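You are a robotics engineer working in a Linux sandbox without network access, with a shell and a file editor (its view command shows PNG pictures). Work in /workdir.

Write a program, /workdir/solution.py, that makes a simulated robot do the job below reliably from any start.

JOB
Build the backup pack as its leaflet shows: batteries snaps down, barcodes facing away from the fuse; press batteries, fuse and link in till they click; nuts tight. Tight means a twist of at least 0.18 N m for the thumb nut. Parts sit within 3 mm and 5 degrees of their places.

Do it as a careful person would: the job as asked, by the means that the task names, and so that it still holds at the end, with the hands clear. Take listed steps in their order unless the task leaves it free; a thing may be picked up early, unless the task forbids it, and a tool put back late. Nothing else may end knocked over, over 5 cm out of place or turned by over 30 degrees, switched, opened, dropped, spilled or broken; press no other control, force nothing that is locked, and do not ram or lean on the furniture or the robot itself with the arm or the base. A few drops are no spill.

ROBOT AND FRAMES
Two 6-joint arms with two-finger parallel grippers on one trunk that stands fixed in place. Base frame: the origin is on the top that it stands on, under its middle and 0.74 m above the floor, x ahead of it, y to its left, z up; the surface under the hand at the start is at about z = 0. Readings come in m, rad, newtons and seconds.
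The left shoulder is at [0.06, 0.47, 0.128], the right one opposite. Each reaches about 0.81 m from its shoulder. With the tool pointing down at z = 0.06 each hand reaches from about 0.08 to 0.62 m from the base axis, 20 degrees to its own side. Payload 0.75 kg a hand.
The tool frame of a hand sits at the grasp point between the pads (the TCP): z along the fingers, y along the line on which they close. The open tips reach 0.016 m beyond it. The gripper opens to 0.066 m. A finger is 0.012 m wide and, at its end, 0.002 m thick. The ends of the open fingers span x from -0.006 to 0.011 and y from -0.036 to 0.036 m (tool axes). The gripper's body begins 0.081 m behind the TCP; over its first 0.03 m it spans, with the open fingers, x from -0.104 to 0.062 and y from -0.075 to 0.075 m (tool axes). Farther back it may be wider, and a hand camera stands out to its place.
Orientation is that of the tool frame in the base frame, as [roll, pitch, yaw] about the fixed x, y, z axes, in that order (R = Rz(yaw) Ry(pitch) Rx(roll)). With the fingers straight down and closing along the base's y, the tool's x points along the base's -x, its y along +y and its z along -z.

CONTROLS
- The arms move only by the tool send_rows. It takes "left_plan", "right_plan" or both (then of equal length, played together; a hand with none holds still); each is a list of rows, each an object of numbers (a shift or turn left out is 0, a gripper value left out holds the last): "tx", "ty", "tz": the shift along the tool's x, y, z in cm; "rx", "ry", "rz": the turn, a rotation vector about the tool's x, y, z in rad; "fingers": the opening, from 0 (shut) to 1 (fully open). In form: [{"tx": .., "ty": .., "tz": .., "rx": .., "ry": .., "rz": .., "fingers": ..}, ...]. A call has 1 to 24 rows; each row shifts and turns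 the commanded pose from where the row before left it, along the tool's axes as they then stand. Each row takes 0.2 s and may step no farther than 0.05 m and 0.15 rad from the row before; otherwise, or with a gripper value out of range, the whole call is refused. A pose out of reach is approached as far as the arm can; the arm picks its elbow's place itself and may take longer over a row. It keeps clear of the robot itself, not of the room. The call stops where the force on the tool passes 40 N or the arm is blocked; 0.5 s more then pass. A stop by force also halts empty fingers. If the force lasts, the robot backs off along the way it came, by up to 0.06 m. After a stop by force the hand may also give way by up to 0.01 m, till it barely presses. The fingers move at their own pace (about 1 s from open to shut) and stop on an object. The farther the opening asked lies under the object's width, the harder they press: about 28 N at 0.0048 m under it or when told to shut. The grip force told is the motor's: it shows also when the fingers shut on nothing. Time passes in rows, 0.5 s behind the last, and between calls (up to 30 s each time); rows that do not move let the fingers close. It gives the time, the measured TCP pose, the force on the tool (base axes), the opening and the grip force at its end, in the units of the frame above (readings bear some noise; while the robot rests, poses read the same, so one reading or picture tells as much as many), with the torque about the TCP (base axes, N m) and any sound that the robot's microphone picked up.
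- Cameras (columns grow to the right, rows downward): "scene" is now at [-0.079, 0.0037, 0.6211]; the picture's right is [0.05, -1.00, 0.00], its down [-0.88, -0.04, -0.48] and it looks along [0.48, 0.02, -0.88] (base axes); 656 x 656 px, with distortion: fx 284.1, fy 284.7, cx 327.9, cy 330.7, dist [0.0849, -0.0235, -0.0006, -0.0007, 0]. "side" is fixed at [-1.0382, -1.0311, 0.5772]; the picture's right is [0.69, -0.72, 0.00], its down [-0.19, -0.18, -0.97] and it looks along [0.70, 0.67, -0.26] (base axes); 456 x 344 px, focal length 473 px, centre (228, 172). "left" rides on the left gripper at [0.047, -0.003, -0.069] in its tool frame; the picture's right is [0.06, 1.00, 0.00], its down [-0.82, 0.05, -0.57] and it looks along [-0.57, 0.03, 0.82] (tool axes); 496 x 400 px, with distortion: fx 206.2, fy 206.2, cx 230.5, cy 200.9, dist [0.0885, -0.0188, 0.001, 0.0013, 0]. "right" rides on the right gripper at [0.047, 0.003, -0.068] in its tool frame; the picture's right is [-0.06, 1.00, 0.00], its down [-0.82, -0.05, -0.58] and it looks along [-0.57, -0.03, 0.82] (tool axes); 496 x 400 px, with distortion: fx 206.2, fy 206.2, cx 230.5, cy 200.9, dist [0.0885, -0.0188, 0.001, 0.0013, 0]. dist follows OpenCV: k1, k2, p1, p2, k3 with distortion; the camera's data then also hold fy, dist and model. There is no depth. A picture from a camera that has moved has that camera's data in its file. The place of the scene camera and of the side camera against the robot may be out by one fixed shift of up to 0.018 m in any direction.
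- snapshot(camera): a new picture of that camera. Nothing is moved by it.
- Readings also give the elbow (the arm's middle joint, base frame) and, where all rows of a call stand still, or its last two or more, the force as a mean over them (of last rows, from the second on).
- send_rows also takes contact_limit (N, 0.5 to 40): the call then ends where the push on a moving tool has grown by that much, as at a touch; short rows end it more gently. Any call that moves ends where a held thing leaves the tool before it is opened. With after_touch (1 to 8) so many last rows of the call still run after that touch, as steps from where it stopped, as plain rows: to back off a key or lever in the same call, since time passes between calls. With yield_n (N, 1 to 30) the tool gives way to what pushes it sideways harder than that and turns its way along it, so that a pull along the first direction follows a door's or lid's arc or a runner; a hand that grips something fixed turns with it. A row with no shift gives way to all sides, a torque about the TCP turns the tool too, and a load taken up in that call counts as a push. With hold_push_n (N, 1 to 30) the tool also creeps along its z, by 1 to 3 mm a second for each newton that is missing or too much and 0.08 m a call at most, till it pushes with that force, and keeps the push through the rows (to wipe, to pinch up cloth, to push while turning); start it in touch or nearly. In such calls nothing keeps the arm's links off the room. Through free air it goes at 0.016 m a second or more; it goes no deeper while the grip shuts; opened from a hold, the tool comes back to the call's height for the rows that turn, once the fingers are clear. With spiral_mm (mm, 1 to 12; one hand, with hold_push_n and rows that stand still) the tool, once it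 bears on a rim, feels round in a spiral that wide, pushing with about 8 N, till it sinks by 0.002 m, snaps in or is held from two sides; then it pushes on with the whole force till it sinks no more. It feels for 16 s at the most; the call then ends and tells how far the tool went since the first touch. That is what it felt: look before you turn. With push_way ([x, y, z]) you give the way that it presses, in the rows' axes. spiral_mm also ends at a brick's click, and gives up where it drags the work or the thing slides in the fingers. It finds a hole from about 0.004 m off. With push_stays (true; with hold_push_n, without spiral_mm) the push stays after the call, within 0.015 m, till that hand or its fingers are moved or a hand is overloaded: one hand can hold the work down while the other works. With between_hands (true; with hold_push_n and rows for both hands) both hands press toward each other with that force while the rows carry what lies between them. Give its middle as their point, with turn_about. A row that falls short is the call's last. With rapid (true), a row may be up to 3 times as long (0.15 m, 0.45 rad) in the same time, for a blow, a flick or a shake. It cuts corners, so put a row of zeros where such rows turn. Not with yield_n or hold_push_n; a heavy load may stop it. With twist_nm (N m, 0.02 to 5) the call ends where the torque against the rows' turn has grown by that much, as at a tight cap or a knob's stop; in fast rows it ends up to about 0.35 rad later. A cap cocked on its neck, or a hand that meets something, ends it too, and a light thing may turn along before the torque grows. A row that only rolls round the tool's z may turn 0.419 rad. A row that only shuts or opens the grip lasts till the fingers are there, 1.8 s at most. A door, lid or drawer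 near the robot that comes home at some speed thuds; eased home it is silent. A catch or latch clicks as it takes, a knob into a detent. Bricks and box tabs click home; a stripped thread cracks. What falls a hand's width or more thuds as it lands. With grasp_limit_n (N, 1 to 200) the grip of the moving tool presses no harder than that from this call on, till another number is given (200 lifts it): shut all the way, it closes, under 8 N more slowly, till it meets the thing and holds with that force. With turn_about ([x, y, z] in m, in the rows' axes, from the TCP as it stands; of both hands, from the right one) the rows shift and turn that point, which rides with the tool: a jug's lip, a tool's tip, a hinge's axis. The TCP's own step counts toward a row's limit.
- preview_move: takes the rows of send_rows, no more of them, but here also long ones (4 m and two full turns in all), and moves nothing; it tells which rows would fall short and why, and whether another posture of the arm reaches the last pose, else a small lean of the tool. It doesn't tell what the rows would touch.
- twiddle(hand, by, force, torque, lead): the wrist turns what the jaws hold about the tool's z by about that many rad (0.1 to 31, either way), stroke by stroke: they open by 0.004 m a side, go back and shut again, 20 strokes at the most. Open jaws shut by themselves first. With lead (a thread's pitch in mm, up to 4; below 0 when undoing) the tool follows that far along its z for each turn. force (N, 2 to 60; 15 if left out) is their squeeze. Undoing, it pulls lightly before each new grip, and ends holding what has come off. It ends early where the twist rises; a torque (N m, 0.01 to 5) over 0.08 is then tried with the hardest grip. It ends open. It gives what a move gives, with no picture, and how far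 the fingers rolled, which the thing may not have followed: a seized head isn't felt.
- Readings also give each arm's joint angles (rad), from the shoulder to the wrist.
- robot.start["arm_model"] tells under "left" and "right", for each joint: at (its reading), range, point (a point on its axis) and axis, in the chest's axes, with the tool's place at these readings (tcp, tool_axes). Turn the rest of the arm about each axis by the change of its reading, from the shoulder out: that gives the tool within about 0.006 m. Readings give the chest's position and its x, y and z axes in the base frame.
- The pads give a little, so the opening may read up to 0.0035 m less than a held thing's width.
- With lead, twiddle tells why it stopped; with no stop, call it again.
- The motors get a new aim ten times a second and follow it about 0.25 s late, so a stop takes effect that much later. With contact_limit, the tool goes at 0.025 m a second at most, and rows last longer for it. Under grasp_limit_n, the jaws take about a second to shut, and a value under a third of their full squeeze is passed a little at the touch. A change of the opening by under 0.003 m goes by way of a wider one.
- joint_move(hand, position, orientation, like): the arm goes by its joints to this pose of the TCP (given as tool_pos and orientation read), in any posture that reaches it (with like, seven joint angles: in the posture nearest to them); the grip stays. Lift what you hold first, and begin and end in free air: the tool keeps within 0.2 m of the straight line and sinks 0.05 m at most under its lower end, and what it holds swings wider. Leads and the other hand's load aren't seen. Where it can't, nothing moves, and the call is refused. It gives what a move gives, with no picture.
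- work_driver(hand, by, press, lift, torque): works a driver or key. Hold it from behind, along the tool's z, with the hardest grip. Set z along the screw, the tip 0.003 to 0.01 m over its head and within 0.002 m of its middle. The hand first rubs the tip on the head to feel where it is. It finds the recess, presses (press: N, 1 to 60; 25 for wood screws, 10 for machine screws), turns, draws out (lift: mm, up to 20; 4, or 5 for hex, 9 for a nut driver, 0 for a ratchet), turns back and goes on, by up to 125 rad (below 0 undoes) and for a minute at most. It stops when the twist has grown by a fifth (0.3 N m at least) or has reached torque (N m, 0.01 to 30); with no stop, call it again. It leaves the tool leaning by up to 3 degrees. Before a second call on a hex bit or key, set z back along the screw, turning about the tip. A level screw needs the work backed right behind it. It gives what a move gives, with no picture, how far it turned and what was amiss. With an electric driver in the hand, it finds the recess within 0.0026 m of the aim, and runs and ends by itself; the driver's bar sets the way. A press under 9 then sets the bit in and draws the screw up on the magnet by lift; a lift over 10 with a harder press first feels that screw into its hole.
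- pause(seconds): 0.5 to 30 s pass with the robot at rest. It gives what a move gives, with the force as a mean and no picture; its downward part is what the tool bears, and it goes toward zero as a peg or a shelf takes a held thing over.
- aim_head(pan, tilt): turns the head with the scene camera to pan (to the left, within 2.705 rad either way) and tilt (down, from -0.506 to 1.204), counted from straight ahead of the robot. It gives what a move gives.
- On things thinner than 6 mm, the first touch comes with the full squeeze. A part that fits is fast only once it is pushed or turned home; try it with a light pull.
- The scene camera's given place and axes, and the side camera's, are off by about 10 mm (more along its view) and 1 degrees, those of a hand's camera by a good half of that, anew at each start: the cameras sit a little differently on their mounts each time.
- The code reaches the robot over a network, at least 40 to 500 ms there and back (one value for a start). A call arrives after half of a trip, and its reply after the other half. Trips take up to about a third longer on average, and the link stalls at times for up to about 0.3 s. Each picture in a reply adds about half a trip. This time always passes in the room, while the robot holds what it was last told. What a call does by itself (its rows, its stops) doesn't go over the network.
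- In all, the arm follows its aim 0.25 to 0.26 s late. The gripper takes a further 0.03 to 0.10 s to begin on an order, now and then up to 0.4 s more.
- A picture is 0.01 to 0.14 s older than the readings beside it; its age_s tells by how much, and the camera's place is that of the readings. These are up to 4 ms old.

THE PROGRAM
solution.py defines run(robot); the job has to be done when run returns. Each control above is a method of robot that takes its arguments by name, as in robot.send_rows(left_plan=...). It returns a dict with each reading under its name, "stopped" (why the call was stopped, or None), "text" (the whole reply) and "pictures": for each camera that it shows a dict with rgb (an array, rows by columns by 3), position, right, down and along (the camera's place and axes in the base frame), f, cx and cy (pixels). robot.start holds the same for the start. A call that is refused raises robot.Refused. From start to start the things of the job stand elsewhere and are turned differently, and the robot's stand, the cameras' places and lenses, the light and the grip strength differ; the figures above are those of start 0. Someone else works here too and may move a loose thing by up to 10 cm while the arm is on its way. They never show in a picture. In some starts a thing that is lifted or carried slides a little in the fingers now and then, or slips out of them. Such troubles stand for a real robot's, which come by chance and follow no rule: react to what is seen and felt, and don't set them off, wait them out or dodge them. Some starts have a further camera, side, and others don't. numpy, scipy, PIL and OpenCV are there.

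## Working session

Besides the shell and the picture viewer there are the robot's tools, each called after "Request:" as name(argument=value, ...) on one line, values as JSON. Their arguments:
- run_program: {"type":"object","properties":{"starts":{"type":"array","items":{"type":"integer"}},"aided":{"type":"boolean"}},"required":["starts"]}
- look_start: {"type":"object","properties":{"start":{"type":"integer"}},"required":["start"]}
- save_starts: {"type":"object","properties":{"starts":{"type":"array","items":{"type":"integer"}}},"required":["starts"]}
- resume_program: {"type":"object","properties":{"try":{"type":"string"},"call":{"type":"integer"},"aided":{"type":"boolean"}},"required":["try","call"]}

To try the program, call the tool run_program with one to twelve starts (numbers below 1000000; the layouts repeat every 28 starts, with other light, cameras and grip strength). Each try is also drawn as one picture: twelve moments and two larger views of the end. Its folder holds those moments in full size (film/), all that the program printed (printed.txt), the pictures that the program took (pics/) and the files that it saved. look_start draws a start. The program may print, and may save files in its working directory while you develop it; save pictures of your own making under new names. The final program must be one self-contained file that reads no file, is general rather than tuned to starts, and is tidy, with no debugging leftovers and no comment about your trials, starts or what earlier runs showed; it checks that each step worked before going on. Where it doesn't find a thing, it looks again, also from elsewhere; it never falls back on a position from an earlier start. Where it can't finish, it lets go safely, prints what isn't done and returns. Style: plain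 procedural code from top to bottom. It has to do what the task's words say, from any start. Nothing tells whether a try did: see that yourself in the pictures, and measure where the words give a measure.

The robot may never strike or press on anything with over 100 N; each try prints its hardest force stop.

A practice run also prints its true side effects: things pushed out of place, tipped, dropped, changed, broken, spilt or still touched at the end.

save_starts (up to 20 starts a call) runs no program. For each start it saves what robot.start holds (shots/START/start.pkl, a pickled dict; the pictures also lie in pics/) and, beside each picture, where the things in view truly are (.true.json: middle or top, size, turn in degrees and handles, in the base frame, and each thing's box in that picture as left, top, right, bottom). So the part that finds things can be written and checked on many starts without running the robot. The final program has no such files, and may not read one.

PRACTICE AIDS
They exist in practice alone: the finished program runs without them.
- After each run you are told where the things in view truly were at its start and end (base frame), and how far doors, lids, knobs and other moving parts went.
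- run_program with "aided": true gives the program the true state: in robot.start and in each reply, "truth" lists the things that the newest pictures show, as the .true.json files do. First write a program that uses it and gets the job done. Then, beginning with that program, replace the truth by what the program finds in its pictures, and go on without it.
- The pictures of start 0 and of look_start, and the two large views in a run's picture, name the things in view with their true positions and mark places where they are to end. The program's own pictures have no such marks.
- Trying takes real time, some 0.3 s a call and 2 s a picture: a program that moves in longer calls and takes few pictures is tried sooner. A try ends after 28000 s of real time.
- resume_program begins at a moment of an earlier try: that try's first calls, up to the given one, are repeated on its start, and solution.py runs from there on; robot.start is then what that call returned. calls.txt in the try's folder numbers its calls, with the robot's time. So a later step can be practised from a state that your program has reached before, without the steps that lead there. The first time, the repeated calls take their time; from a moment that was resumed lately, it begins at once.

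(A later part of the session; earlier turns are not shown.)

Request:
run_program(starts=[132,124,123,119,130,138,137,117,139,114,126,131], aided=true)

```text
start 132: the program ran to its end; ended at 808 s after 400 calls; force stops 0; side effects: none; picture: runs/039_start132/film.png
truly, at the start (base frame, m): backup pack base middle [0.15, 0.049, 0.043], turned -98.0 degrees; clamp plate middle [0.167, -0.241, 0.028], turned -88.0 degrees; backup battery middle [0.194, 0.366, 0.032], turned -92.0 degrees; backup battery middle [0.192, 0.306, 0.032], turned 88.0 degrees; backup battery middle [0.189, 0.246, 0.032], turned -92.0 degrees; backup battery middle [0.139, 0.368, 0.032], turned 88.0 degrees; backup battery middle [0.137, 0.308, 0.032], turned -92.0 degrees; backup battery middle [0.134, 0.248, 0.032], turned -92.0 degrees; thumb nut middle [0.103, -0.273, 0.016], turned 92.0 degrees; thumb nut middle [0.104, -0.32, 0.016], turned 92.0 degrees; fuse carrier middle [0.1, -0.173, 0.025], turned -88.0 degrees; link plug middle [0.101, -0.225, 0.027], turned 92.0 degrees; teal t-shirt middle [0.365, -0.481, 0.011], its own corners (two of the hem, then the upper outer ends) [[0.485, -0.457, 0.013], [0.483, -0.522, 0.009], [0.397, -0.551, 0.009], [0.398, -0.408, 0.011]], the middle of its top edge [0.49, -0.478, 0.008], 28% lying open; yellow t-shirt middle [0.315, 0.519, 0.011], its own corners (two of the hem, then the upper outer ends) [[0.435, 0.543, 0.013], [0.433, 0.478, 0.009], [0.347, 0.449, 0.009], [0.348, 0.592, 0.011]], the middle of its top edge [0.44, 0.522, 0.008], 27% lying open; box leaflet middle [0.621, -0.412, 0.133], turned -90.0 degrees; battery board middle [0.157, 0.308, 0.011], turned -92.0 degrees
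truly, at the end (base frame, m): backup pack base middle [0.15, 0.049, 0.043], turned -98.0 degrees; clamp plate middle [0.169, 0.045, 0.081], turned -98.0 degrees; backup battery middle [0.197, 0.086, 0.045], turned -98.0 degrees; backup battery middle [0.191, 0.043, 0.045], turned -98.0 degrees; backup battery middle [0.185, -0.001, 0.045], turned -98.0 degrees; backup battery middle [0.155, 0.092, 0.045], turned -98.0 degrees; backup battery middle [0.149, 0.049, 0.045], turned -98.0 degrees; backup battery middle [0.143, 0.005, 0.045], turned -98.0 degrees; thumb nut middle [0.158, -0.035, 0.082], turned -38.0 degrees; thumb nut middle [0.181, 0.127, 0.082], turned -58.0 degrees; fuse carrier middle [0.107, 0.095, 0.039], turned -98.0 degrees; link plug middle [0.096, 0.016, 0.039], turned 83.0 degrees; battery board middle [0.157, 0.308, 0.011], turned -92.0 degrees; clamp board middle [0.134, -0.242, 0.009], turned -88.0 degrees; yellow t-shirt middle [0.315, 0.519, 0.011], its own corners (two of the hem, then the upper outer ends) [[0.435, 0.543, 0.013], [0.433, 0.478, 0.009], [0.347, 0.449, 0.009], [0.348, 0.592, 0.011]], the middle of its top edge [0.44, 0.522, 0.008], 27% lying open; teal t-shirt middle [0.365, -0.481, 0.011], its own corners (two of the hem, then the upper outer ends) [[0.485, -0.457, 0.013], [0.483, -0.522, 0.009], [0.397, -0.551, 0.009], [0.398, -0.408, 0.011]], the middle of its top edge [0.49, -0.478, 0.008], 28% lying open
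The backup pack is built.

start 124: the program ran to its end; ended at 869 s after 461 calls; force stops 0; side effects: none; picture: runs/039_start124/film.png
truly, at the start (base frame, m): backup pack base middle [0.171, 0.019, 0.043], turned -89.0 degrees; clamp plate middle [0.154, -0.23, 0.028], turned -86.0 degrees; backup battery middle [0.191, 0.365, 0.032], turned -89.0 degrees; backup battery middle [0.191, 0.305, 0.032], turned 91.0 degrees; backup battery middle [0.192, 0.245, 0.032], turned -89.0 degrees; backup battery middle [0.136, 0.364, 0.032], turned 91.0 degrees; backup battery middle [0.136, 0.304, 0.032], turned -89.0 degrees; backup battery middle [0.137, 0.244, 0.032], turned -89.0 degrees; thumb nut middle [0.091, -0.265, 0.016], turned 94.0 degrees; thumb nut middle [0.095, -0.312, 0.016], turned 94.0 degrees; fuse carrier middle [0.084, -0.165, 0.025], turned -86.0 degrees; link plug middle [0.088, -0.217, 0.027], turned 94.0 degrees; teal t-shirt middle [0.365, -0.481, 0.011], its own corners (two of the hem, then the upper outer ends) [[0.485, -0.457, 0.013], [0.483, -0.522, 0.009], [0.397, -0.551, 0.009], [0.398, -0.408, 0.011]], the middle of its top edge [0.49, -0.478, 0.008], 28% lying open; yellow t-shirt middle [0.315, 0.519, 0.011], its own corners (two of the hem, then the upper outer ends) [[0.435, 0.543, 0.013], [0.433, 0.478, 0.009], [0.347, 0.449, 0.009], [0.348, 0.592, 0.011]], the middle of its top edge [0.44, 0.522, 0.008], 27% lying open; box leaflet middle [0.621, -0.412, 0.133], turned -90.0 degrees; battery board middle [0.156, 0.305, 0.011], turned -89.0 degrees
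truly, at the end (base frame, m): backup pack base middle [0.171, 0.02, 0.043], turned -89.0 degrees; clamp plate middle [0.191, 0.019, 0.081], turned -89.0 degrees; backup battery middle [0.211, 0.065, 0.045], turned -89.0 degrees; backup battery middle [0.212, 0.021, 0.045], turned -89.0 degrees; backup battery middle [0.213, -0.023, 0.045], turned -89.0 degrees; backup battery middle [0.169, 0.064, 0.045], turned -88.0 degrees; backup battery middle [0.17, 0.02, 0.045], turned -89.0 degrees; backup battery middle [0.172, -0.024, 0.045], turned -89.0 degrees; thumb nut middle [0.193, -0.062, 0.082], turned -90.0 degrees; thumb nut middle [0.189, 0.102, 0.082], turned -175.0 degrees; fuse carrier middle [0.121, 0.058, 0.038], turned -89.0 degrees; link plug middle [0.123, -0.021, 0.04], turned 91.0 degrees; battery board middle [0.156, 0.305, 0.011], turned -89.0 degrees; clamp board middle [0.121, -0.232, 0.009], turned -86.0 degrees; yellow t-shirt middle [0.315, 0.519, 0.011], its own corners (two of the hem, then the upper outer ends) [[0.435, 0.543, 0.013], [0.433, 0.478, 0.009], [0.347, 0.449, 0.009], [0.348, 0.592, 0.011]], the middle of its top edge [0.44, 0.522, 0.008], 27% lying open; teal t-shirt middle [0.365, -0.481, 0.011], its own corners (two of the hem, then the upper outer ends) [[0.485, -0.457, 0.013], [0.483, -0.522, 0.009], [0.397, -0.551, 0.009], [0.398, -0.408, 0.011]], the middle of its top edge [0.49, -0.478, 0.008], 28% lying open
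the battery has slipped out of the fingers
the fingers do not get round the battery
the battery has slipped out of the fingers
The backup pack is built.

start 123: the program ran to its end; ended at 675 s after 405 calls; force stops 0; side effects: none; picture: runs/039_start123/film.png
truly, at the start (base frame, m): backup pack base middle [0.165, 0.055, 0.043], turned -93.0 degrees; clamp plate middle [0.172, -0.235, 0.028], turned -90.0 degrees; backup battery middle [0.184, 0.366, 0.032], turned -85.0 degrees; backup battery middle [0.19, 0.306, 0.032], turned 95.0 degrees; backup battery middle [0.195, 0.247, 0.032], turned -85.0 degrees; backup battery middle [0.129, 0.361, 0.032], turned 95.0 degrees; backup battery middle [0.135, 0.301, 0.032], turned -85.0 degrees; backup battery middle [0.141, 0.242, 0.032], turned -85.0 degrees; thumb nut middle [0.107, -0.266, 0.016], turned 90.0 degrees; thumb nut middle [0.108, -0.313, 0.016], turned 90.0 degrees; fuse carrier middle [0.106, -0.166, 0.025], turned -90.0 degrees; link plug middle [0.107, -0.218, 0.027], turned 90.0 degrees; teal t-shirt middle [0.365, -0.481, 0.011], its own corners (two of the hem, then the upper outer ends) [[0.485, -0.457, 0.013], [0.483, -0.522, 0.009], [0.397, -0.551, 0.009], [0.398, -0.408, 0.011]], the middle of its top edge [0.49, -0.478, 0.008], 28% lying open; box leaflet middle [0.621, -0.412, 0.133], turned -90.0 degrees; yellow t-shirt middle [0.315, 0.519, 0.011], its own corners (two of the hem, then the upper outer ends) [[0.435, 0.543, 0.013], [0.433, 0.478, 0.009], [0.347, 0.449, 0.009], [0.348, 0.592, 0.011]], the middle of its top edge [0.44, 0.522, 0.008], 27% lying open; battery board middle [0.155, 0.303, 0.011], turned -85.0 degrees
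truly, at the end (base frame, m): backup pack base middle [0.165, 0.055, 0.043], turned -93.0 degrees; clamp plate middle [0.184, 0.052, 0.081], turned -94.0 degrees; backup battery middle [0.208, 0.096, 0.045], turned -94.0 degrees; backup battery middle [0.206, 0.052, 0.045], turned -93.0 degrees; backup battery middle [0.203, 0.008, 0.045], turned -93.0 degrees; backup battery middle [0.166, 0.099, 0.045], turned -93.0 degrees; backup battery middle [0.164, 0.055, 0.045], turned -93.0 degrees; backup battery middle [0.161, 0.011, 0.045], turned -93.0 degrees; thumb nut middle [0.18, -0.029, 0.082], turned -79.0 degrees; thumb nut middle [0.189, 0.135, 0.082], turned 150.0 degrees; fuse carrier middle [0.118, 0.097, 0.038], turned -93.0 degrees; link plug middle [0.113, 0.018, 0.039], turned 86.0 degrees; battery board middle [0.155, 0.304, 0.011], turned -85.0 degrees; clamp board middle [0.139, -0.236, 0.009], turned -89.0 degrees; teal t-shirt middle [0.365, -0.481, 0.011], its own corners (two of the hem, then the upper outer ends) [[0.485, -0.457, 0.013], [0.483, -0.522, 0.009], [0.397, -0.551, 0.009], [0.398, -0.408, 0.011]], the middle of its top edge [0.49, -0.478, 0.008], 28% lying open; yellow t-shirt middle [0.315, 0.519, 0.011], its own corners (two of the hem, then the upper outer ends) [[0.435, 0.543, 0.013], [0.433, 0.478, 0.009], [0.347, 0.449, 0.009], [0.348, 0.592, 0.011]], the middle of its top edge [0.44, 0.522, 0.008], 27% lying open
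The backup pack is built.

start 119: the program ran to its end; ended at 777 s after 416 calls; force stops 0; side effects: none; picture: runs/039_start119/film.png
truly, at the start (base frame, m): backup pack base middle [0.15, -0.015, 0.043], turned -91.0 degrees; clamp plate middle [0.154, -0.251, 0.028], turned -93.0 degrees; backup battery middle [0.196, 0.356, 0.032], turned -94.0 degrees; backup battery middle [0.191, 0.296, 0.032], turned 86.0 degrees; backup battery middle [0.187, 0.236, 0.032], turned -94.0 degrees; backup battery middle [0.141, 0.36, 0.032], turned 86.0 degrees; backup battery middle [0.136, 0.3, 0.032], turned -94.0 degrees; backup battery middle [0.132, 0.241, 0.032], turned -94.0 degrees; thumb nut middle [0.088, -0.277, 0.016], turned 87.0 degrees; thumb nut middle [0.085, -0.324, 0.016], turned 87.0 degrees; fuse carrier middle [0.093, -0.177, 0.025], turned -93.0 degrees; link plug middle [0.09, -0.229, 0.027], turned 87.0 degrees; backup pack leaflet middle [0.395, 0.125, 0.133], turned -91.0 degrees; battery board middle [0.156, 0.299, 0.011], turned -94.0 degrees; vacuum head leaflet middle [0.621, 0.02, 0.133], turned -90.0 degrees; yellow t-shirt middle [0.315, 0.52, 0.011], its own corners (two of the hem, then the upper outer ends) [[0.435, 0.543, 0.013], [0.433, 0.478, 0.009], [0.347, 0.449, 0.009], [0.348, 0.592, 0.011]], the middle of its top edge [0.44, 0.522, 0.008], 27% lying open
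truly, at the end (base frame, m): backup pack base middle [0.15, -0.015, 0.043], turned -91.0 degrees; clamp plate middle [0.169, -0.014, 0.081], turned -91.0 degrees; backup battery middle [0.192, 0.028, 0.045], turned -91.0 degrees; backup battery middle [0.191, -0.016, 0.045], turned -91.0 degrees; backup battery middle [0.19, -0.059, 0.045], turned -91.0 degrees; backup battery middle [0.15, 0.029, 0.045], turned -92.0 degrees; backup battery middle [0.149, -0.015, 0.045], turned -91.0 degrees; backup battery middle [0.148, -0.059, 0.045], turned -91.0 degrees; thumb nut middle [0.168, -0.097, 0.082], turned -32.0 degrees; thumb nut middle [0.171, 0.067, 0.082], turned -112.0 degrees; fuse carrier middle [0.101, 0.026, 0.039], turned -92.0 degrees; link plug middle [0.1, -0.054, 0.039], turned 89.0 degrees; battery board middle [0.156, 0.3, 0.011], turned -95.0 degrees; clamp board middle [0.121, -0.249, 0.009], turned -93.0 degrees; teal t-shirt middle [0.366, -0.48, 0.011], its own corners (two of the hem, then the upper outer ends) [[0.485, -0.457, 0.013], [0.483, -0.522, 0.009], [0.397, -0.551, 0.009], [0.398, -0.408, 0.011]], the middle of its top edge [0.491, -0.478, 0.008], 28% lying open; yellow t-shirt middle [0.315, 0.52, 0.011], its own corners (two of the hem, then the upper outer ends) [[0.435, 0.543, 0.013], [0.433, 0.478, 0.009], [0.347, 0.449, 0.009], [0.348, 0.592, 0.011]], the middle of its top edge [0.44, 0.522, 0.008], 27% lying open
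The backup pack is built.

start 130: the program ran to its end; ended at 685 s after 405 calls; force stops 0; side effects: none; picture: runs/039_start130/film.png
truly, at the start (base frame, m): backup pack base middle [0.176, 0.039, 0.043], turned -93.0 degrees; clamp plate middle [0.192, -0.223, 0.028], turned -86.0 degrees; backup battery middle [0.196, 0.36, 0.032], turned -93.0 degrees; backup battery middle [0.193, 0.3, 0.032], turned 87.0 degrees; backup battery middle [0.189, 0.24, 0.032], turned -93.0 degrees; backup battery middle [0.141, 0.363, 0.032], turned 87.0 degrees; backup battery middle [0.138, 0.303, 0.032], turned -93.0 degrees; backup battery middle [0.134, 0.244, 0.032], turned -93.0 degrees; thumb nut middle [0.13, -0.257, 0.016], turned 94.0 degrees; thumb nut middle [0.133, -0.304, 0.016], turned 94.0 degrees; fuse carrier middle [0.123, -0.157, 0.025], turned -86.0 degrees; link plug middle [0.126, -0.209, 0.027], turned 94.0 degrees; teal t-shirt middle [0.365, -0.481, 0.011], its own corners (two of the hem, then the upper outer ends) [[0.485, -0.457, 0.013], [0.483, -0.522, 0.009], [0.397, -0.551, 0.009], [0.398, -0.408, 0.011]], the middle of its top edge [0.49, -0.478, 0.008], 28% lying open; box leaflet middle [0.621, -0.412, 0.133], turned -90.0 degrees; yellow t-shirt middle [0.315, 0.519, 0.011], its own corners (two of the hem, then the upper outer ends) [[0.435, 0.543, 0.013], [0.433, 0.478, 0.009], [0.347, 0.449, 0.009], [0.348, 0.592, 0.011]], the middle of its top edge [0.44, 0.522, 0.008], 27% lying open; battery board middle [0.158, 0.302, 0.011], turned -93.0 degrees
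truly, at the end (base frame, m): backup pack base middle [0.176, 0.039, 0.043], turned -93.0 degrees; clamp plate middle [0.196, 0.039, 0.081], turned -93.0 degrees; backup battery middle [0.22, 0.081, 0.045], turned -93.0 degrees; backup battery middle [0.217, 0.037, 0.045], turned -93.0 degrees; backup battery middle [0.215, -0.007, 0.045], turned -93.0 degrees; backup battery middle [0.177, 0.083, 0.045], turned -93.0 degrees; backup battery middle [0.175, 0.039, 0.045], turned -93.0 degrees; backup battery middle [0.173, -0.005, 0.045], turned -93.0 degrees; thumb nut middle [0.192, -0.044, 0.082], turned -45.0 degrees; thumb nut middle [0.2, 0.12, 0.082], turned -33.0 degrees; fuse carrier middle [0.129, 0.081, 0.038], turned -93.0 degrees; link plug middle [0.125, 0.001, 0.04], turned 88.0 degrees; battery board middle [0.157, 0.303, 0.011], turned -93.0 degrees; clamp board middle [0.159, -0.225, 0.009], turned -86.0 degrees; teal t-shirt middle [0.365, -0.481, 0.011], its own corners (two of the hem, then the upper outer ends) [[0.485, -0.457, 0.013], [0.483, -0.522, 0.009], [0.397, -0.551, 0.009], [0.398, -0.408, 0.011]], the middle of its top edge [0.49, -0.478, 0.008], 28% lying open; yellow t-shirt middle [0.315, 0.519, 0.011], its own corners (two of the hem, then the upper outer ends) [[0.435, 0.543, 0.013], [0.433, 0.478, 0.009], [0.347, 0.449, 0.009], [0.348, 0.592, 0.011]], the middle of its top edge [0.44, 0.522, 0.008], 27% lying open
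The backup pack is built.

start 138: the program ran to its end; ended at 793 s after 463 calls; force stops 0; side effects: none; picture: runs/039_start138/film.png
truly, at the start (base frame, m): backup pack base middle [0.163, 0.036, 0.043], turned -94.0 degrees; clamp plate middle [0.145, -0.237, 0.028], turned -92.0 degrees; backup battery middle [0.186, 0.364, 0.032], turned -85.0 degrees; backup battery middle [0.192, 0.305, 0.032], turned 95.0 degrees; backup battery middle [0.197, 0.245, 0.032], turned -85.0 degrees; backup battery middle [0.132, 0.359, 0.032], turned 95.0 degrees; backup battery middle [0.137, 0.3, 0.032], turned -85.0 degrees; backup battery middle [0.142, 0.24, 0.032], turned -85.0 degrees; thumb nut middle [0.078, -0.265, 0.016], turned 88.0 degrees; thumb nut middle [0.077, -0.312, 0.016], turned 88.0 degrees; fuse carrier middle [0.082, -0.165, 0.025], turned -92.0 degrees; link plug middle [0.08, -0.217, 0.027], turned 88.0 degrees; teal t-shirt middle [0.365, -0.481, 0.011], its own corners (two of the hem, then the upper outer ends) [[0.485, -0.457, 0.013], [0.483, -0.522, 0.009], [0.397, -0.551, 0.009], [0.398, -0.408, 0.011]], the middle of its top edge [0.49, -0.478, 0.008], 28% lying open; box leaflet middle [0.621, -0.412, 0.133], turned -90.0 degrees; yellow t-shirt middle [0.315, 0.519, 0.011], its own corners (two of the hem, then the upper outer ends) [[0.435, 0.543, 0.013], [0.433, 0.478, 0.009], [0.347, 0.449, 0.009], [0.348, 0.592, 0.011]], the middle of its top edge [0.44, 0.522, 0.008], 27% lying open; battery board middle [0.157, 0.301, 0.011], turned -85.0 degrees
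truly, at the end (base frame, m): backup pack base middle [0.163, 0.037, 0.043], turned -93.0 degrees; clamp plate middle [0.182, 0.036, 0.081], turned -93.0 degrees; backup battery middle [0.206, 0.078, 0.045], turned -94.0 degrees; backup battery middle [0.204, 0.034, 0.045], turned -94.0 degrees; backup battery middle [0.164, 0.081, 0.045], turned -94.0 degrees; backup battery middle [0.162, 0.037, 0.045], turned -93.0 degrees; backup battery middle [0.159, -0.007, 0.046], turned -94.0 degrees; thumb nut middle [0.178, -0.046, 0.082], turned -176.0 degrees; thumb nut middle [0.188, 0.117, 0.082], turned -170.0 degrees; fuse carrier middle [0.116, 0.079, 0.038], turned -93.0 degrees; link plug middle [0.111, 0.0, 0.04], turned 86.0 degrees; battery board middle [0.157, 0.302, 0.011], turned -85.0 degrees; clamp board middle [0.112, -0.236, 0.009], turned -92.0 degrees; yellow t-shirt middle [0.315, 0.519, 0.011], its own corners (two of the hem, then the upper outer ends) [[0.435, 0.543, 0.013], [0.433, 0.478, 0.009], [0.347, 0.449, 0.009], [0.348, 0.592, 0.011]], the middle of its top edge [0.44, 0.522, 0.008], 27% lying open; teal t-shirt middle [0.365, -0.481, 0.011], its own corners (two of the hem, then the upper outer ends) [[0.485, -0.457, 0.013], [0.483, -0.522, 0.009], [0.397, -0.551, 0.009], [0.398, -0.408, 0.011]], the middle of its top edge [0.49, -0.478, 0.008], 28% lying open; backup pack leaflet middle [0.392, -0.043, 0.133], turned -90.0 degrees
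the nut has slipped out of the fingers
The backup pack is built.

start 137: the program ran to its end; ended at 730 s after 428 calls; force stops 0; side effects: none; picture: runs/039_start137/film.png
truly, at the start (base frame, m): backup pack base middle [0.16, 0.014, 0.043], turned -95.0 degrees; clamp plate middle [0.197, -0.244, 0.028], turned -81.0 degrees; backup battery middle [0.194, 0.362, 0.032], turned -88.0 degrees; backup battery middle [0.196, 0.302, 0.032], turned 92.0 degrees; backup battery middle [0.198, 0.242, 0.032], turned -88.0 degrees; backup battery middle [0.139, 0.36, 0.032], turned 92.0 degrees; backup battery middle [0.141, 0.3, 0.032], turned -88.0 degrees; backup battery middle [0.143, 0.24, 0.032], turned -88.0 degrees; thumb nut middle [0.138, -0.284, 0.016], turned 99.0 degrees; thumb nut middle [0.145, -0.331, 0.016], turned 99.0 degrees; fuse carrier middle [0.122, -0.186, 0.025], turned -81.0 degrees; link plug middle [0.13, -0.237, 0.027], turned 99.0 degrees; backup pack leaflet middle [0.397, -0.029, 0.133], turned -93.0 degrees; clamp board middle [0.165, -0.25, 0.009], turned -81.0 degrees; vacuum head leaflet middle [0.621, 0.02, 0.133], turned -90.0 degrees; battery board middle [0.161, 0.301, 0.011], turned -88.0 degrees
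truly, at the end (base frame, m): backup pack base middle [0.16, 0.014, 0.043], turned -95.0 degrees; clamp plate middle [0.179, 0.012, 0.081], turned -95.0 degrees; backup battery middle [0.205, 0.054, 0.045], turned -96.0 degrees; backup battery middle [0.201, 0.01, 0.045], turned -95.0 degrees; backup battery middle [0.164, 0.058, 0.045], turned -96.0 degrees; backup battery middle [0.159, 0.014, 0.045], turned -95.0 degrees; backup battery middle [0.155, -0.029, 0.045], turned -95.0 degrees; thumb nut middle [0.172, -0.069, 0.082], turned -6.0 degrees; thumb nut middle [0.188, 0.094, 0.082], turned 87.0 degrees; fuse carrier middle [0.115, 0.059, 0.039], turned -96.0 degrees; link plug middle [0.108, -0.021, 0.039], turned 84.0 degrees; battery board middle [0.161, 0.301, 0.011], turned -88.0 degrees; clamp board middle [0.165, -0.25, 0.009], turned -81.0 degrees; yellow t-shirt middle [0.315, 0.52, 0.011], its own corners (two of the hem, then the upper outer ends) [[0.435, 0.543, 0.013], [0.433, 0.478, 0.009], [0.347, 0.449, 0.009], [0.348, 0.592, 0.011]], the middle of its top edge [0.44, 0.522, 0.008], 27% lying open; teal t-shirt middle [0.366, -0.48, 0.011], its own corners (two of the hem, then the upper outer ends) [[0.485, -0.457, 0.013], [0.483, -0.522, 0.009], [0.397, -0.551, 0.009], [0.398, -0.408, 0.011]], the middle of its top edge [0.491, -0.478, 0.008], 28% lying open; backup pack leaflet middle [0.397, -0.029, 0.133], turned -93.0 degrees
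the battery has caught on the rim of its socket
The backup pack is built.

start 117: the program ran to its end; ended at 682 s after 375 calls; force stops 0; side effects: none; picture: runs/039_start117/film.png
truly, at the start (base frame, m): backup pack base middle [0.159, -0.006, 0.043], turned -73.0 degrees; clamp plate middle [0.185, -0.252, 0.028], turned -95.0 degrees; backup battery middle [0.189, 0.351, 0.032], turned -86.0 degrees; backup battery middle [0.193, 0.291, 0.032], turned 94.0 degrees; backup battery middle [0.197, 0.232, 0.032], turned -86.0 degrees; backup battery middle [0.135, 0.348, 0.032], turned 94.0 degrees; backup battery middle [0.138, 0.288, 0.032], turned -86.0 degrees; backup battery middle [0.142, 0.228, 0.032], turned -86.0 degrees; thumb nut middle [0.118, -0.276, 0.016], turned 85.0 degrees; thumb nut middle [0.114, -0.323, 0.016], turned 85.0 degrees; fuse carrier middle [0.126, -0.177, 0.025], turned -95.0 degrees; link plug middle [0.122, -0.229, 0.027], turned 85.0 degrees; backup pack leaflet middle [0.389, 0.022, 0.133], turned -86.0 degrees; vacuum head leaflet middle [0.621, 0.02, 0.133], turned -90.0 degrees; battery board middle [0.158, 0.289, 0.011], turned -86.0 degrees; clamp board middle [0.152, -0.249, 0.009], turned -95.0 degrees
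truly, at the end (base frame, m): backup pack base middle [0.159, -0.006, 0.043], turned -73.0 degrees; clamp plate middle [0.178, 0.001, 0.081], turned -73.0 degrees; backup battery middle [0.185, 0.048, 0.045], turned -73.0 degrees; backup battery middle [0.198, 0.006, 0.045], turned -73.0 degrees; backup battery middle [0.211, -0.036, 0.045], turned -73.0 degrees; backup battery middle [0.145, 0.036, 0.045], turned -74.0 degrees; backup battery middle [0.158, -0.006, 0.045], turned -73.0 degrees; backup battery middle [0.171, -0.048, 0.045], turned -73.0 degrees; thumb nut middle [0.202, -0.079, 0.082], turned -32.0 degrees; thumb nut middle [0.154, 0.078, 0.082], turned 163.0 degrees; fuse carrier middle [0.1, 0.018, 0.038], turned -74.0 degrees; link plug middle [0.123, -0.058, 0.039], turned 107.0 degrees; battery board middle [0.158, 0.29, 0.011], turned -86.0 degrees; clamp board middle [0.152, -0.249, 0.009], turned -95.0 degrees; teal t-shirt middle [0.365, -0.481, 0.011], its own corners (two of the hem, then the upper outer ends) [[0.485, -0.457, 0.013], [0.483, -0.522, 0.009], [0.397, -0.551, 0.009], [0.398, -0.408, 0.011]], the middle of its top edge [0.49, -0.478, 0.008], 28% lying open; yellow t-shirt middle [0.315, 0.519, 0.011], its own corners (two of the hem, then the upper outer ends) [[0.435, 0.543, 0.013], [0.433, 0.478, 0.009], [0.347, 0.449, 0.009], [0.348, 0.592, 0.011]], the middle of its top edge [0.44, 0.522, 0.008], 27% lying open
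The backup pack is built.

start 139: the program ran to its end; ended at 743 s after 406 calls; force stops 0; side effects: none; picture: runs/039_start139/film.png
truly, at the start (base frame, m): backup pack base middle [0.174, -0.009, 0.043], turned -78.0 degrees; clamp plate middle [0.158, -0.247, 0.028], turned -90.0 degrees; backup battery middle [0.198, 0.343, 0.032], turned -91.0 degrees; backup battery middle [0.197, 0.283, 0.032], turned 89.0 degrees; backup battery middle [0.196, 0.223, 0.032], turned -91.0 degrees; backup battery middle [0.143, 0.343, 0.032], turned 89.0 degrees; backup battery middle [0.142, 0.283, 0.032], turned -91.0 degrees; backup battery middle [0.141, 0.223, 0.032], turned -91.0 degrees; thumb nut middle [0.093, -0.277, 0.016], turned 90.0 degrees; thumb nut middle [0.093, -0.324, 0.016], turned 90.0 degrees; fuse carrier middle [0.094, -0.177, 0.025], turned -90.0 degrees; link plug middle [0.093, -0.229, 0.027], turned 90.0 degrees; backup pack leaflet middle [0.402, 0.127, 0.133], turned -89.0 degrees; vacuum head leaflet middle [0.621, 0.02, 0.133], turned -90.0 degrees; battery board middle [0.162, 0.283, 0.011], turned -91.0 degrees; clamp board middle [0.125, -0.247, 0.009], turned -90.0 degrees
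truly, at the end (base frame, m): backup pack base middle [0.174, -0.008, 0.043], turned -78.0 degrees; clamp plate middle [0.193, -0.004, 0.081], turned -78.0 degrees; backup battery middle [0.205, 0.043, 0.045], turned -78.0 degrees; backup battery middle [0.214, 0.0, 0.045], turned -78.0 degrees; backup battery middle [0.223, -0.043, 0.045], turned -78.0 degrees; backup battery middle [0.164, 0.034, 0.045], turned -78.0 degrees; backup battery middle [0.173, -0.009, 0.045], turned -78.0 degrees; backup battery middle [0.182, -0.052, 0.045], turned -78.0 degrees; thumb nut middle [0.211, -0.084, 0.082], turned -14.0 degrees; thumb nut middle [0.176, 0.076, 0.082], turned 119.0 degrees; fuse carrier middle [0.117, 0.02, 0.038], turned -78.0 degrees; link plug middle [0.134, -0.058, 0.039], turned 103.0 degrees; battery board middle [0.162, 0.283, 0.011], turned -91.0 degrees; clamp board middle [0.125, -0.247, 0.009], turned -90.0 degrees; yellow t-shirt middle [0.315, 0.519, 0.011], its own corners (two of the hem, then the upper outer ends) [[0.435, 0.543, 0.013], [0.433, 0.478, 0.009], [0.347, 0.449, 0.009], [0.348, 0.592, 0.011]], the middle of its top edge [0.44, 0.522, 0.008], 27% lying open; teal t-shirt middle [0.365, -0.481, 0.011], its own corners (two of the hem, then the upper outer ends) [[0.485, -0.457, 0.013], [0.483, -0.522, 0.009], [0.397, -0.551, 0.009], [0.398, -0.408, 0.011]], the middle of its top edge [0.49, -0.478, 0.008], 28% lying open
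the battery has slipped out of the fingers
The backup pack is built.

start 114: the program ran to its end; ended at 652 s after 390 calls; force stops 0; side effects: none; picture: runs/039_start114/film.png
truly, at the start (base frame, m): backup pack base middle [0.185, 0.026, 0.043], turned -80.0 degrees; clamp plate middle [0.149, -0.248, 0.028], turned -94.0 degrees; backup battery middle [0.196, 0.332, 0.032], turned -96.0 degrees; backup battery middle [0.19, 0.272, 0.032], turned 84.0 degrees; backup battery middle [0.184, 0.213, 0.032], turned -96.0 degrees; backup battery middle [0.141, 0.338, 0.032], turned 84.0 degrees; backup battery middle [0.135, 0.278, 0.032], turned -96.0 degrees; backup battery middle [0.129, 0.218, 0.032], turned -96.0 degrees; thumb nut middle [0.082, -0.273, 0.016], turned 86.0 degrees; thumb nut middle [0.079, -0.32, 0.016], turned 86.0 degrees; fuse carrier middle [0.089, -0.174, 0.025], turned -94.0 degrees; link plug middle [0.086, -0.225, 0.027], turned 86.0 degrees; backup pack leaflet middle [0.401, -0.001, 0.133], turned -92.0 degrees; vacuum head leaflet middle [0.621, 0.02, 0.133], turned -90.0 degrees; yellow t-shirt middle [0.315, 0.52, 0.011], its own corners (two of the hem, then the upper outer ends) [[0.435, 0.543, 0.013], [0.433, 0.478, 0.009], [0.347, 0.449, 0.009], [0.348, 0.592, 0.011]], the middle of its top edge [0.44, 0.522, 0.008], 27% lying open; battery board middle [0.155, 0.276, 0.011], turned -96.0 degrees
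truly, at the end (base frame, m): backup pack base middle [0.185, 0.026, 0.043], turned -80.0 degrees; clamp plate middle [0.204, 0.029, 0.081], turned -80.0 degrees; backup battery middle [0.233, -0.011, 0.045], turned -80.0 degrees; backup battery middle [0.176, 0.069, 0.045], turned -80.0 degrees; backup battery middle [0.184, 0.026, 0.045], turned -80.0 degrees; backup battery middle [0.191, -0.018, 0.045], turned -79.0 degrees; thumb nut middle [0.219, -0.051, 0.082], turned -20.0 degrees; thumb nut middle [0.19, 0.11, 0.082], turned 88.0 degrees; fuse carrier middle [0.129, 0.057, 0.038], turned -80.0 degrees; link plug middle [0.143, -0.022, 0.039], turned 100.0 degrees; battery board middle [0.155, 0.276, 0.011], turned -96.0 degrees; clamp board middle [0.116, -0.246, 0.009], turned -94.0 degrees; teal t-shirt middle [0.366, -0.48, 0.011], its own corners (two of the hem, then the upper outer ends) [[0.485, -0.457, 0.013], [0.483, -0.522, 0.009], [0.397, -0.551, 0.009], [0.398, -0.408, 0.011]], the middle of its top edge [0.491, -0.478, 0.008], 28% lying open; yellow t-shirt middle [0.315, 0.52, 0.011], its own corners (two of the hem, then the upper outer ends) [[0.435, 0.543, 0.013], [0.433, 0.478, 0.009], [0.347, 0.449, 0.009], [0.348, 0.592, 0.011]], the middle of its top edge [0.44, 0.522, 0.008], 27% lying open; backup pack leaflet middle [0.401, -0.001, 0.133], turned -92.0 degrees; box leaflet middle [0.621, -0.412, 0.133], turned -90.0 degrees
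The backup pack is built.

start 126: the program ran to its end; ended at 682 s after 378 calls; force stops 0; side effects: none; picture: runs/039_start126/film.png
truly, at the start (base frame, m): backup pack base middle [0.142, -0.005, 0.043], turned -94.0 degrees; clamp plate middle [0.171, -0.251, 0.028], turned -94.0 degrees; backup battery middle [0.195, 0.35, 0.032], turned -90.0 degrees; backup battery middle [0.195, 0.29, 0.032], turned 90.0 degrees; backup battery middle [0.195, 0.23, 0.032], turned -90.0 degrees; backup battery middle [0.14, 0.35, 0.032], turned 90.0 degrees; backup battery middle [0.14, 0.29, 0.032], turned -90.0 degrees; backup battery middle [0.14, 0.23, 0.032], turned -90.0 degrees; thumb nut middle [0.105, -0.277, 0.016], turned 86.0 degrees; thumb nut middle [0.102, -0.324, 0.016], turned 86.0 degrees; fuse carrier middle [0.111, -0.177, 0.025], turned -94.0 degrees; link plug middle [0.108, -0.229, 0.027], turned 86.0 degrees; backup pack leaflet middle [0.368, 0.001, 0.133], turned -84.0 degrees; vacuum head leaflet middle [0.621, 0.02, 0.133], turned -90.0 degrees; battery board middle [0.16, 0.29, 0.011], turned -90.0 degrees; clamp board middle [0.138, -0.249, 0.009], turned -94.0 degrees
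truly, at the end (base frame, m): backup pack base middle [0.142, -0.005, 0.043], turned -94.0 degrees; clamp plate middle [0.162, -0.007, 0.081], turned -94.0 degrees; backup battery middle [0.186, 0.036, 0.045], turned -93.0 degrees; backup battery middle [0.183, -0.008, 0.045], turned -94.0 degrees; backup battery middle [0.18, -0.051, 0.045], turned -94.0 degrees; backup battery middle [0.144, 0.039, 0.045], turned -94.0 degrees; backup battery middle [0.141, -0.004, 0.045], turned -94.0 degrees; backup battery middle [0.138, -0.049, 0.045], turned -94.0 degrees; thumb nut middle [0.157, -0.088, 0.082], turned -31.0 degrees; thumb nut middle [0.168, 0.076, 0.082], turned -165.0 degrees; fuse carrier middle [0.096, 0.038, 0.038], turned -94.0 degrees; link plug middle [0.09, -0.042, 0.04], turned 86.0 degrees; battery board middle [0.16, 0.291, 0.011], turned -90.0 degrees; clamp board middle [0.138, -0.249, 0.009], turned -93.0 degrees; yellow t-shirt middle [0.315, 0.519, 0.011], its own corners (two of the hem, then the upper outer ends) [[0.435, 0.543, 0.013], [0.433, 0.478, 0.009], [0.347, 0.449, 0.009], [0.348, 0.592, 0.011]], the middle of its top edge [0.44, 0.522, 0.008], 27% lying open; teal t-shirt middle [0.365, -0.481, 0.011], its own corners (two of the hem, then the upper outer ends) [[0.485, -0.457, 0.013], [0.483, -0.522, 0.009], [0.397, -0.551, 0.009], [0.398, -0.408, 0.011]], the middle of its top edge [0.49, -0.478, 0.008], 28% lying open
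The backup pack is built.

start 131: the program ran to its end; ended at 803 s after 434 calls; force stops 0; side effects: none; picture: runs/039_start131/film.png
truly, at the start (base frame, m): backup pack base middle [0.204, -0.025, 0.043], turned -89.0 degrees; clamp plate middle [0.194, -0.253, 0.028], turned -93.0 degrees; backup battery middle [0.188, 0.363, 0.032], turned -86.0 degrees; backup battery middle [0.192, 0.303, 0.032], turned 94.0 degrees; backup battery middle [0.197, 0.243, 0.032], turned -86.0 degrees; backup battery middle [0.133, 0.358, 0.032], turned 94.0 degrees; backup battery middle [0.138, 0.299, 0.032], turned -86.0 degrees; backup battery middle [0.142, 0.239, 0.032], turned -86.0 degrees; thumb nut middle [0.128, -0.28, 0.016], turned 87.0 degrees; thumb nut middle [0.125, -0.327, 0.016], turned 87.0 degrees; fuse carrier middle [0.133, -0.18, 0.025], turned -93.0 degrees; link plug middle [0.13, -0.232, 0.027], turned 87.0 degrees; backup pack leaflet middle [0.401, 0.03, 0.133], turned -89.0 degrees; vacuum head leaflet middle [0.621, 0.02, 0.133], turned -90.0 degrees; battery board middle [0.158, 0.3, 0.011], turned -86.0 degrees; clamp board middle [0.161, -0.251, 0.009], turned -93.0 degrees
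truly, at the end (base frame, m): backup pack base middle [0.204, -0.025, 0.043], turned -89.0 degrees; clamp plate middle [0.224, -0.026, 0.081], turned -88.0 degrees; backup battery middle [0.244, 0.02, 0.045], turned -89.0 degrees; backup battery middle [0.245, -0.024, 0.045], turned -89.0 degrees; backup battery middle [0.246, -0.068, 0.045], turned -88.0 degrees; backup battery middle [0.202, 0.019, 0.045], turned -89.0 degrees; backup battery middle [0.203, -0.025, 0.045], turned -89.0 degrees; backup battery middle [0.204, -0.069, 0.045], turned -89.0 degrees; thumb nut middle [0.226, -0.107, 0.082], turned -31.0 degrees; thumb nut middle [0.222, 0.057, 0.082], turned 118.0 degrees; fuse carrier middle [0.154, 0.014, 0.038], turned -88.0 degrees; link plug middle [0.156, -0.066, 0.039], turned 92.0 degrees; battery board middle [0.157, 0.3, 0.011], turned -86.0 degrees; clamp board middle [0.161, -0.252, 0.009], turned -93.0 degrees; teal t-shirt middle [0.365, -0.481, 0.011], its own corners (two of the hem, then the upper outer ends) [[0.485, -0.457, 0.013], [0.483, -0.522, 0.009], [0.397, -0.551, 0.009], [0.398, -0.408, 0.011]], the middle of its top edge [0.49, -0.478, 0.008], 28% lying open; yellow t-shirt middle [0.315, 0.519, 0.011], its own corners (two of the hem, then the upper outer ends) [[0.435, 0.543, 0.013], [0.433, 0.478, 0.009], [0.347, 0.449, 0.009], [0.348, 0.592, 0.011]], the middle of its top edge [0.44, 0.522, 0.008], 27% lying open
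the battery has slipped out of the fingers
The backup pack is built.
```

```bash
cd /workdir; for r in runs/039*; do echo "$r $(grep -c SEATED $r/log.txt) $(grep -c 'heard: snap' $r/log.txt) $(grep -h -o 'heard.*' $r/log.txt | sort | uniq -c | tr -s ' \n' ' ')"; grep -h tighten $r/log.txt | cut -c13-; done; grep -v settle runs/039_start137/log.txt | grep -B12 -A22 TROUBLE | cut -c1-170
```

```text
runs/039_start114 9 8  8 heard: snap'] 
 tighten [0.44 0.45]
 tighten [0.13 0.08 0.33 0.45 0.51]
runs/039_start117 9 8  8 heard: snap'] 
 tighten [0.42 0.38 0.39 0.34 0.37 0.3  0.39 0.6 ]
 tighten [0.53 0.46]
runs/039_start119 9 8  1 heard: snap', 'stopped in row 3 (right hand): it sank and bears again, or is held from two sides; the commanded pose is now the measured one'] 7 heard: snap'] 
 tighten [ 0.12 -0.04  0.34  0.46  0.49]
 tighten [0.1  0.02 0.38 0.56 0.43]
runs/039_start123 9 8  8 heard: snap'] 
 tighten [0.   0.09 0.33 0.4  0.39 0.48]
 tighten [0.12 0.38 0.41 0.43]
runs/039_start124 9 8  8 heard: snap'] 1 heard: thud', 'stopped in row 24 (left hand): the held thing left the tool; the commanded pose is now the measured one'] 
 tighten [0.13 0.01 0.34 0.53 0.53]
 tighten [0.19 0.34 0.44 0.42]
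runs/039_start126 9 8  8 heard: snap'] 
 tighten [0.09 0.02 0.3  0.36 0.32 0.13 0.2  0.07 0.16]
 tighten [0.02 0.02 0.22 0.3  0.31 0.25 0.17 0.36 0.35]
runs/039_start130 9 8  8 heard: snap'] 
 tighten [ 0.19  0.04 -0.06  0.39  0.44  0.36  0.32  0.48]
 tighten [-0.01  0.31  0.44  0.36  0.35  0.48]
runs/039_start131 9 8  8 heard: snap'] 
 tighten [0.39 0.36 0.4  0.56]
 tighten [0.35 0.15 0.48 0.57]
runs/039_start132 9 8  1 heard: snap', 'stopped in row 3 (right hand): it sank and bears again, or is held from two sides; the commanded pose is now the measured one'] 7 heard: snap'] 
 tighten [0.22 0.09 0.11 0.4  0.55]
 tighten [0.37 0.23 0.09 0.05 0.4  0.51]
runs/039_start137 9 8  1 heard: snap', 'stopped in row 3 (right hand): it sank and bears again, or is held from two sides; the commanded pose is now the measured one'] 7 heard: snap'] 
 tighten [0.27 0.21 0.09 0.01 0.39 0.52 0.41]
 tighten [0.14 0.02 0.33 0.46 0.39 0.35 0.08 0.16 0.32]
runs/039_start138 9 8  1 heard: snap', 'stopped in row 3 (left hand): it sank and bears again, or is held from two sides; the commanded pose is now the measured one'] 7 heard: snap'] 
 tighten [ 0.08 -0.07  0.22  0.42  0.47]
 tighten [0.23 0.31 0.34 0.42 0.56]
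runs/039_start139 9 8  8 heard: snap'] 
 tighten [0.42 0.4 ]
 tighten [0.27 0.15 0.07 0.17 0.37 0.44 0.39 0.39 0.29]
 101  158.7 [067] sight battery board 0.767 220 [-0.37  0.23  0.77  0.47  0.08  0.03] unlike 0.211
 101  158.7 [068] part battery 0.971 64 0.86 [ 0.01  0.01 -0.01  0.08  0.08  0.72]
 103  160.7 [069] sight battery board 0.771 266 [-0.42  0.18 -0.06  0.03 -0.05  0.29] unlike 0.034
 103  160.7 [070] part battery 0.921 76 0.921 [-0.04  0.03 -0.01  0.05  0.13 -0.25]
 105  163.4  at grasp [-0.79  0.68 -0.42  0.07 -0.07 -0.24] [0.3 0.  1.2]
 106  164.4  gripped 16.2 [-0.72  0.68 -0.3   0.04 -0.07 -0.13] [ 1.  -0.7  4.1]
 110  172.8 [071] held battery 0.838 85 [-0.75 -0.14  2.35  0.1  -3.68 -0.35]
 110  172.8 [072] sight base 0.933 434 [-0.4  -0.33 -2.26 -0.55 -0.03  0.01] unlike 0.237
 112  175.2 [073] held battery 0.831 83 [-0.79 -0.1   2.68  0.05 -3.75 -0.22]
 112  175.2 [074] sight base 0.917 414 [ 0.81  0.48 -0.02 -0.02  0.03  0.12] unlike 0.071
 114  178.8  entered battery [ 0.56  1.83  7.21  0.23 -0.13  0.11] [-0.4  2.2  6.2] TRUE [0.165, 0.056, 0.056] yaw -96.0 tilt 4 foot 31
 115  180.8  pressed 13 [ 4.71  3.24  6.31  0.51 -1.34  0.38] [-0.9  6.1 19.8] 
 116  182.4  TROUBLE the battery has caught on the rim of its socket
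 118  186.4 [075] stand base 0.857 [167.85  11.79   0.85] -95.165
 118  186.4 [076] stand battery board 0.98 [167.13 298.07   0.71] -88.094
 118  186.4 [077] stand parts board 0.966 [ 174.17 -252.32    2.21] -80.671
 118  186.4 [078] stand leaflet 0.613 [313.06 -26.56   1.41] -92.316
 118  186.4 [079] scene [-0.79  3.48 -5.45  0.86  0.34  0.31]
 120  192.6 [080] held battery 0.917 92 [ 0.03  0.16 -0.34 -0.04 -3.24 -0.21]
 120  192.6 [081] sight base 0.946 373 [-0.07 -0.8   1.66  0.11 -0.51 -0.6 ] unlike 0.139
 122  195.2 [082] held battery 0.915 94 [ 0.08  0.13 -0.25  0.01 -3.62 -0.21]
 122  195.2 [083] sight base 0.946 295 [ 0.55 -0.19  0.    0.07  0.01  0.31] unlike 0.064
 124  198.8  put down [-0.49  0.73 -0.25  0.24  0.05  0.01] [1.2 0.6 4.5]
 129  205.2 [084] stand base 0.849 [167.82  11.71   0.94] -95.152
 129  205.2 [085] stand battery board 0.984 [167.11 297.95   0.75] -88.121
 129  205.2 [086] stand parts board 0.965 [ 174.13 -252.38    2.29] -80.676
 129  205.2 [087] stand leaflet 0.612 [313.08 -26.65   1.34] -92.318
 129  205.2 [088] scene [-0.68  3.51 -5.5   0.87  0.34  0.31]
 129  205.2 [089] spots [array([144., 102.,  32.])]
 132  215.6 [090] sight base 0.903 520 [ 0.27 -0.29  0.99  0.09 -0.13  0.11] unlike 0.144
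 134  219.8 [091] sight base 0.773 280 [ 0.27  0.17 -0.35  0.27 -0.18  0.15] unlike 0.224
 136  224.8 [092] sight base 0.73 277 [-1.14  0.33  0.49  0.1   0.26  0.06] unlike 0.071
 138  228.2 [093] sight base 0.817 343 [-2.34  1.75  0.19  0.32  0.8   0.65] unlike 0.131
 138  228.2 [094] locate battery [(0.66, 0.84, 0, 0), (0.66, 0.84, 0, 0), (0.61, 0.79, 0, 0), (0.6, 0.44, 0, 179)]
 138  228.2  barcode 0.535 [0.   0.28] 0.0
```

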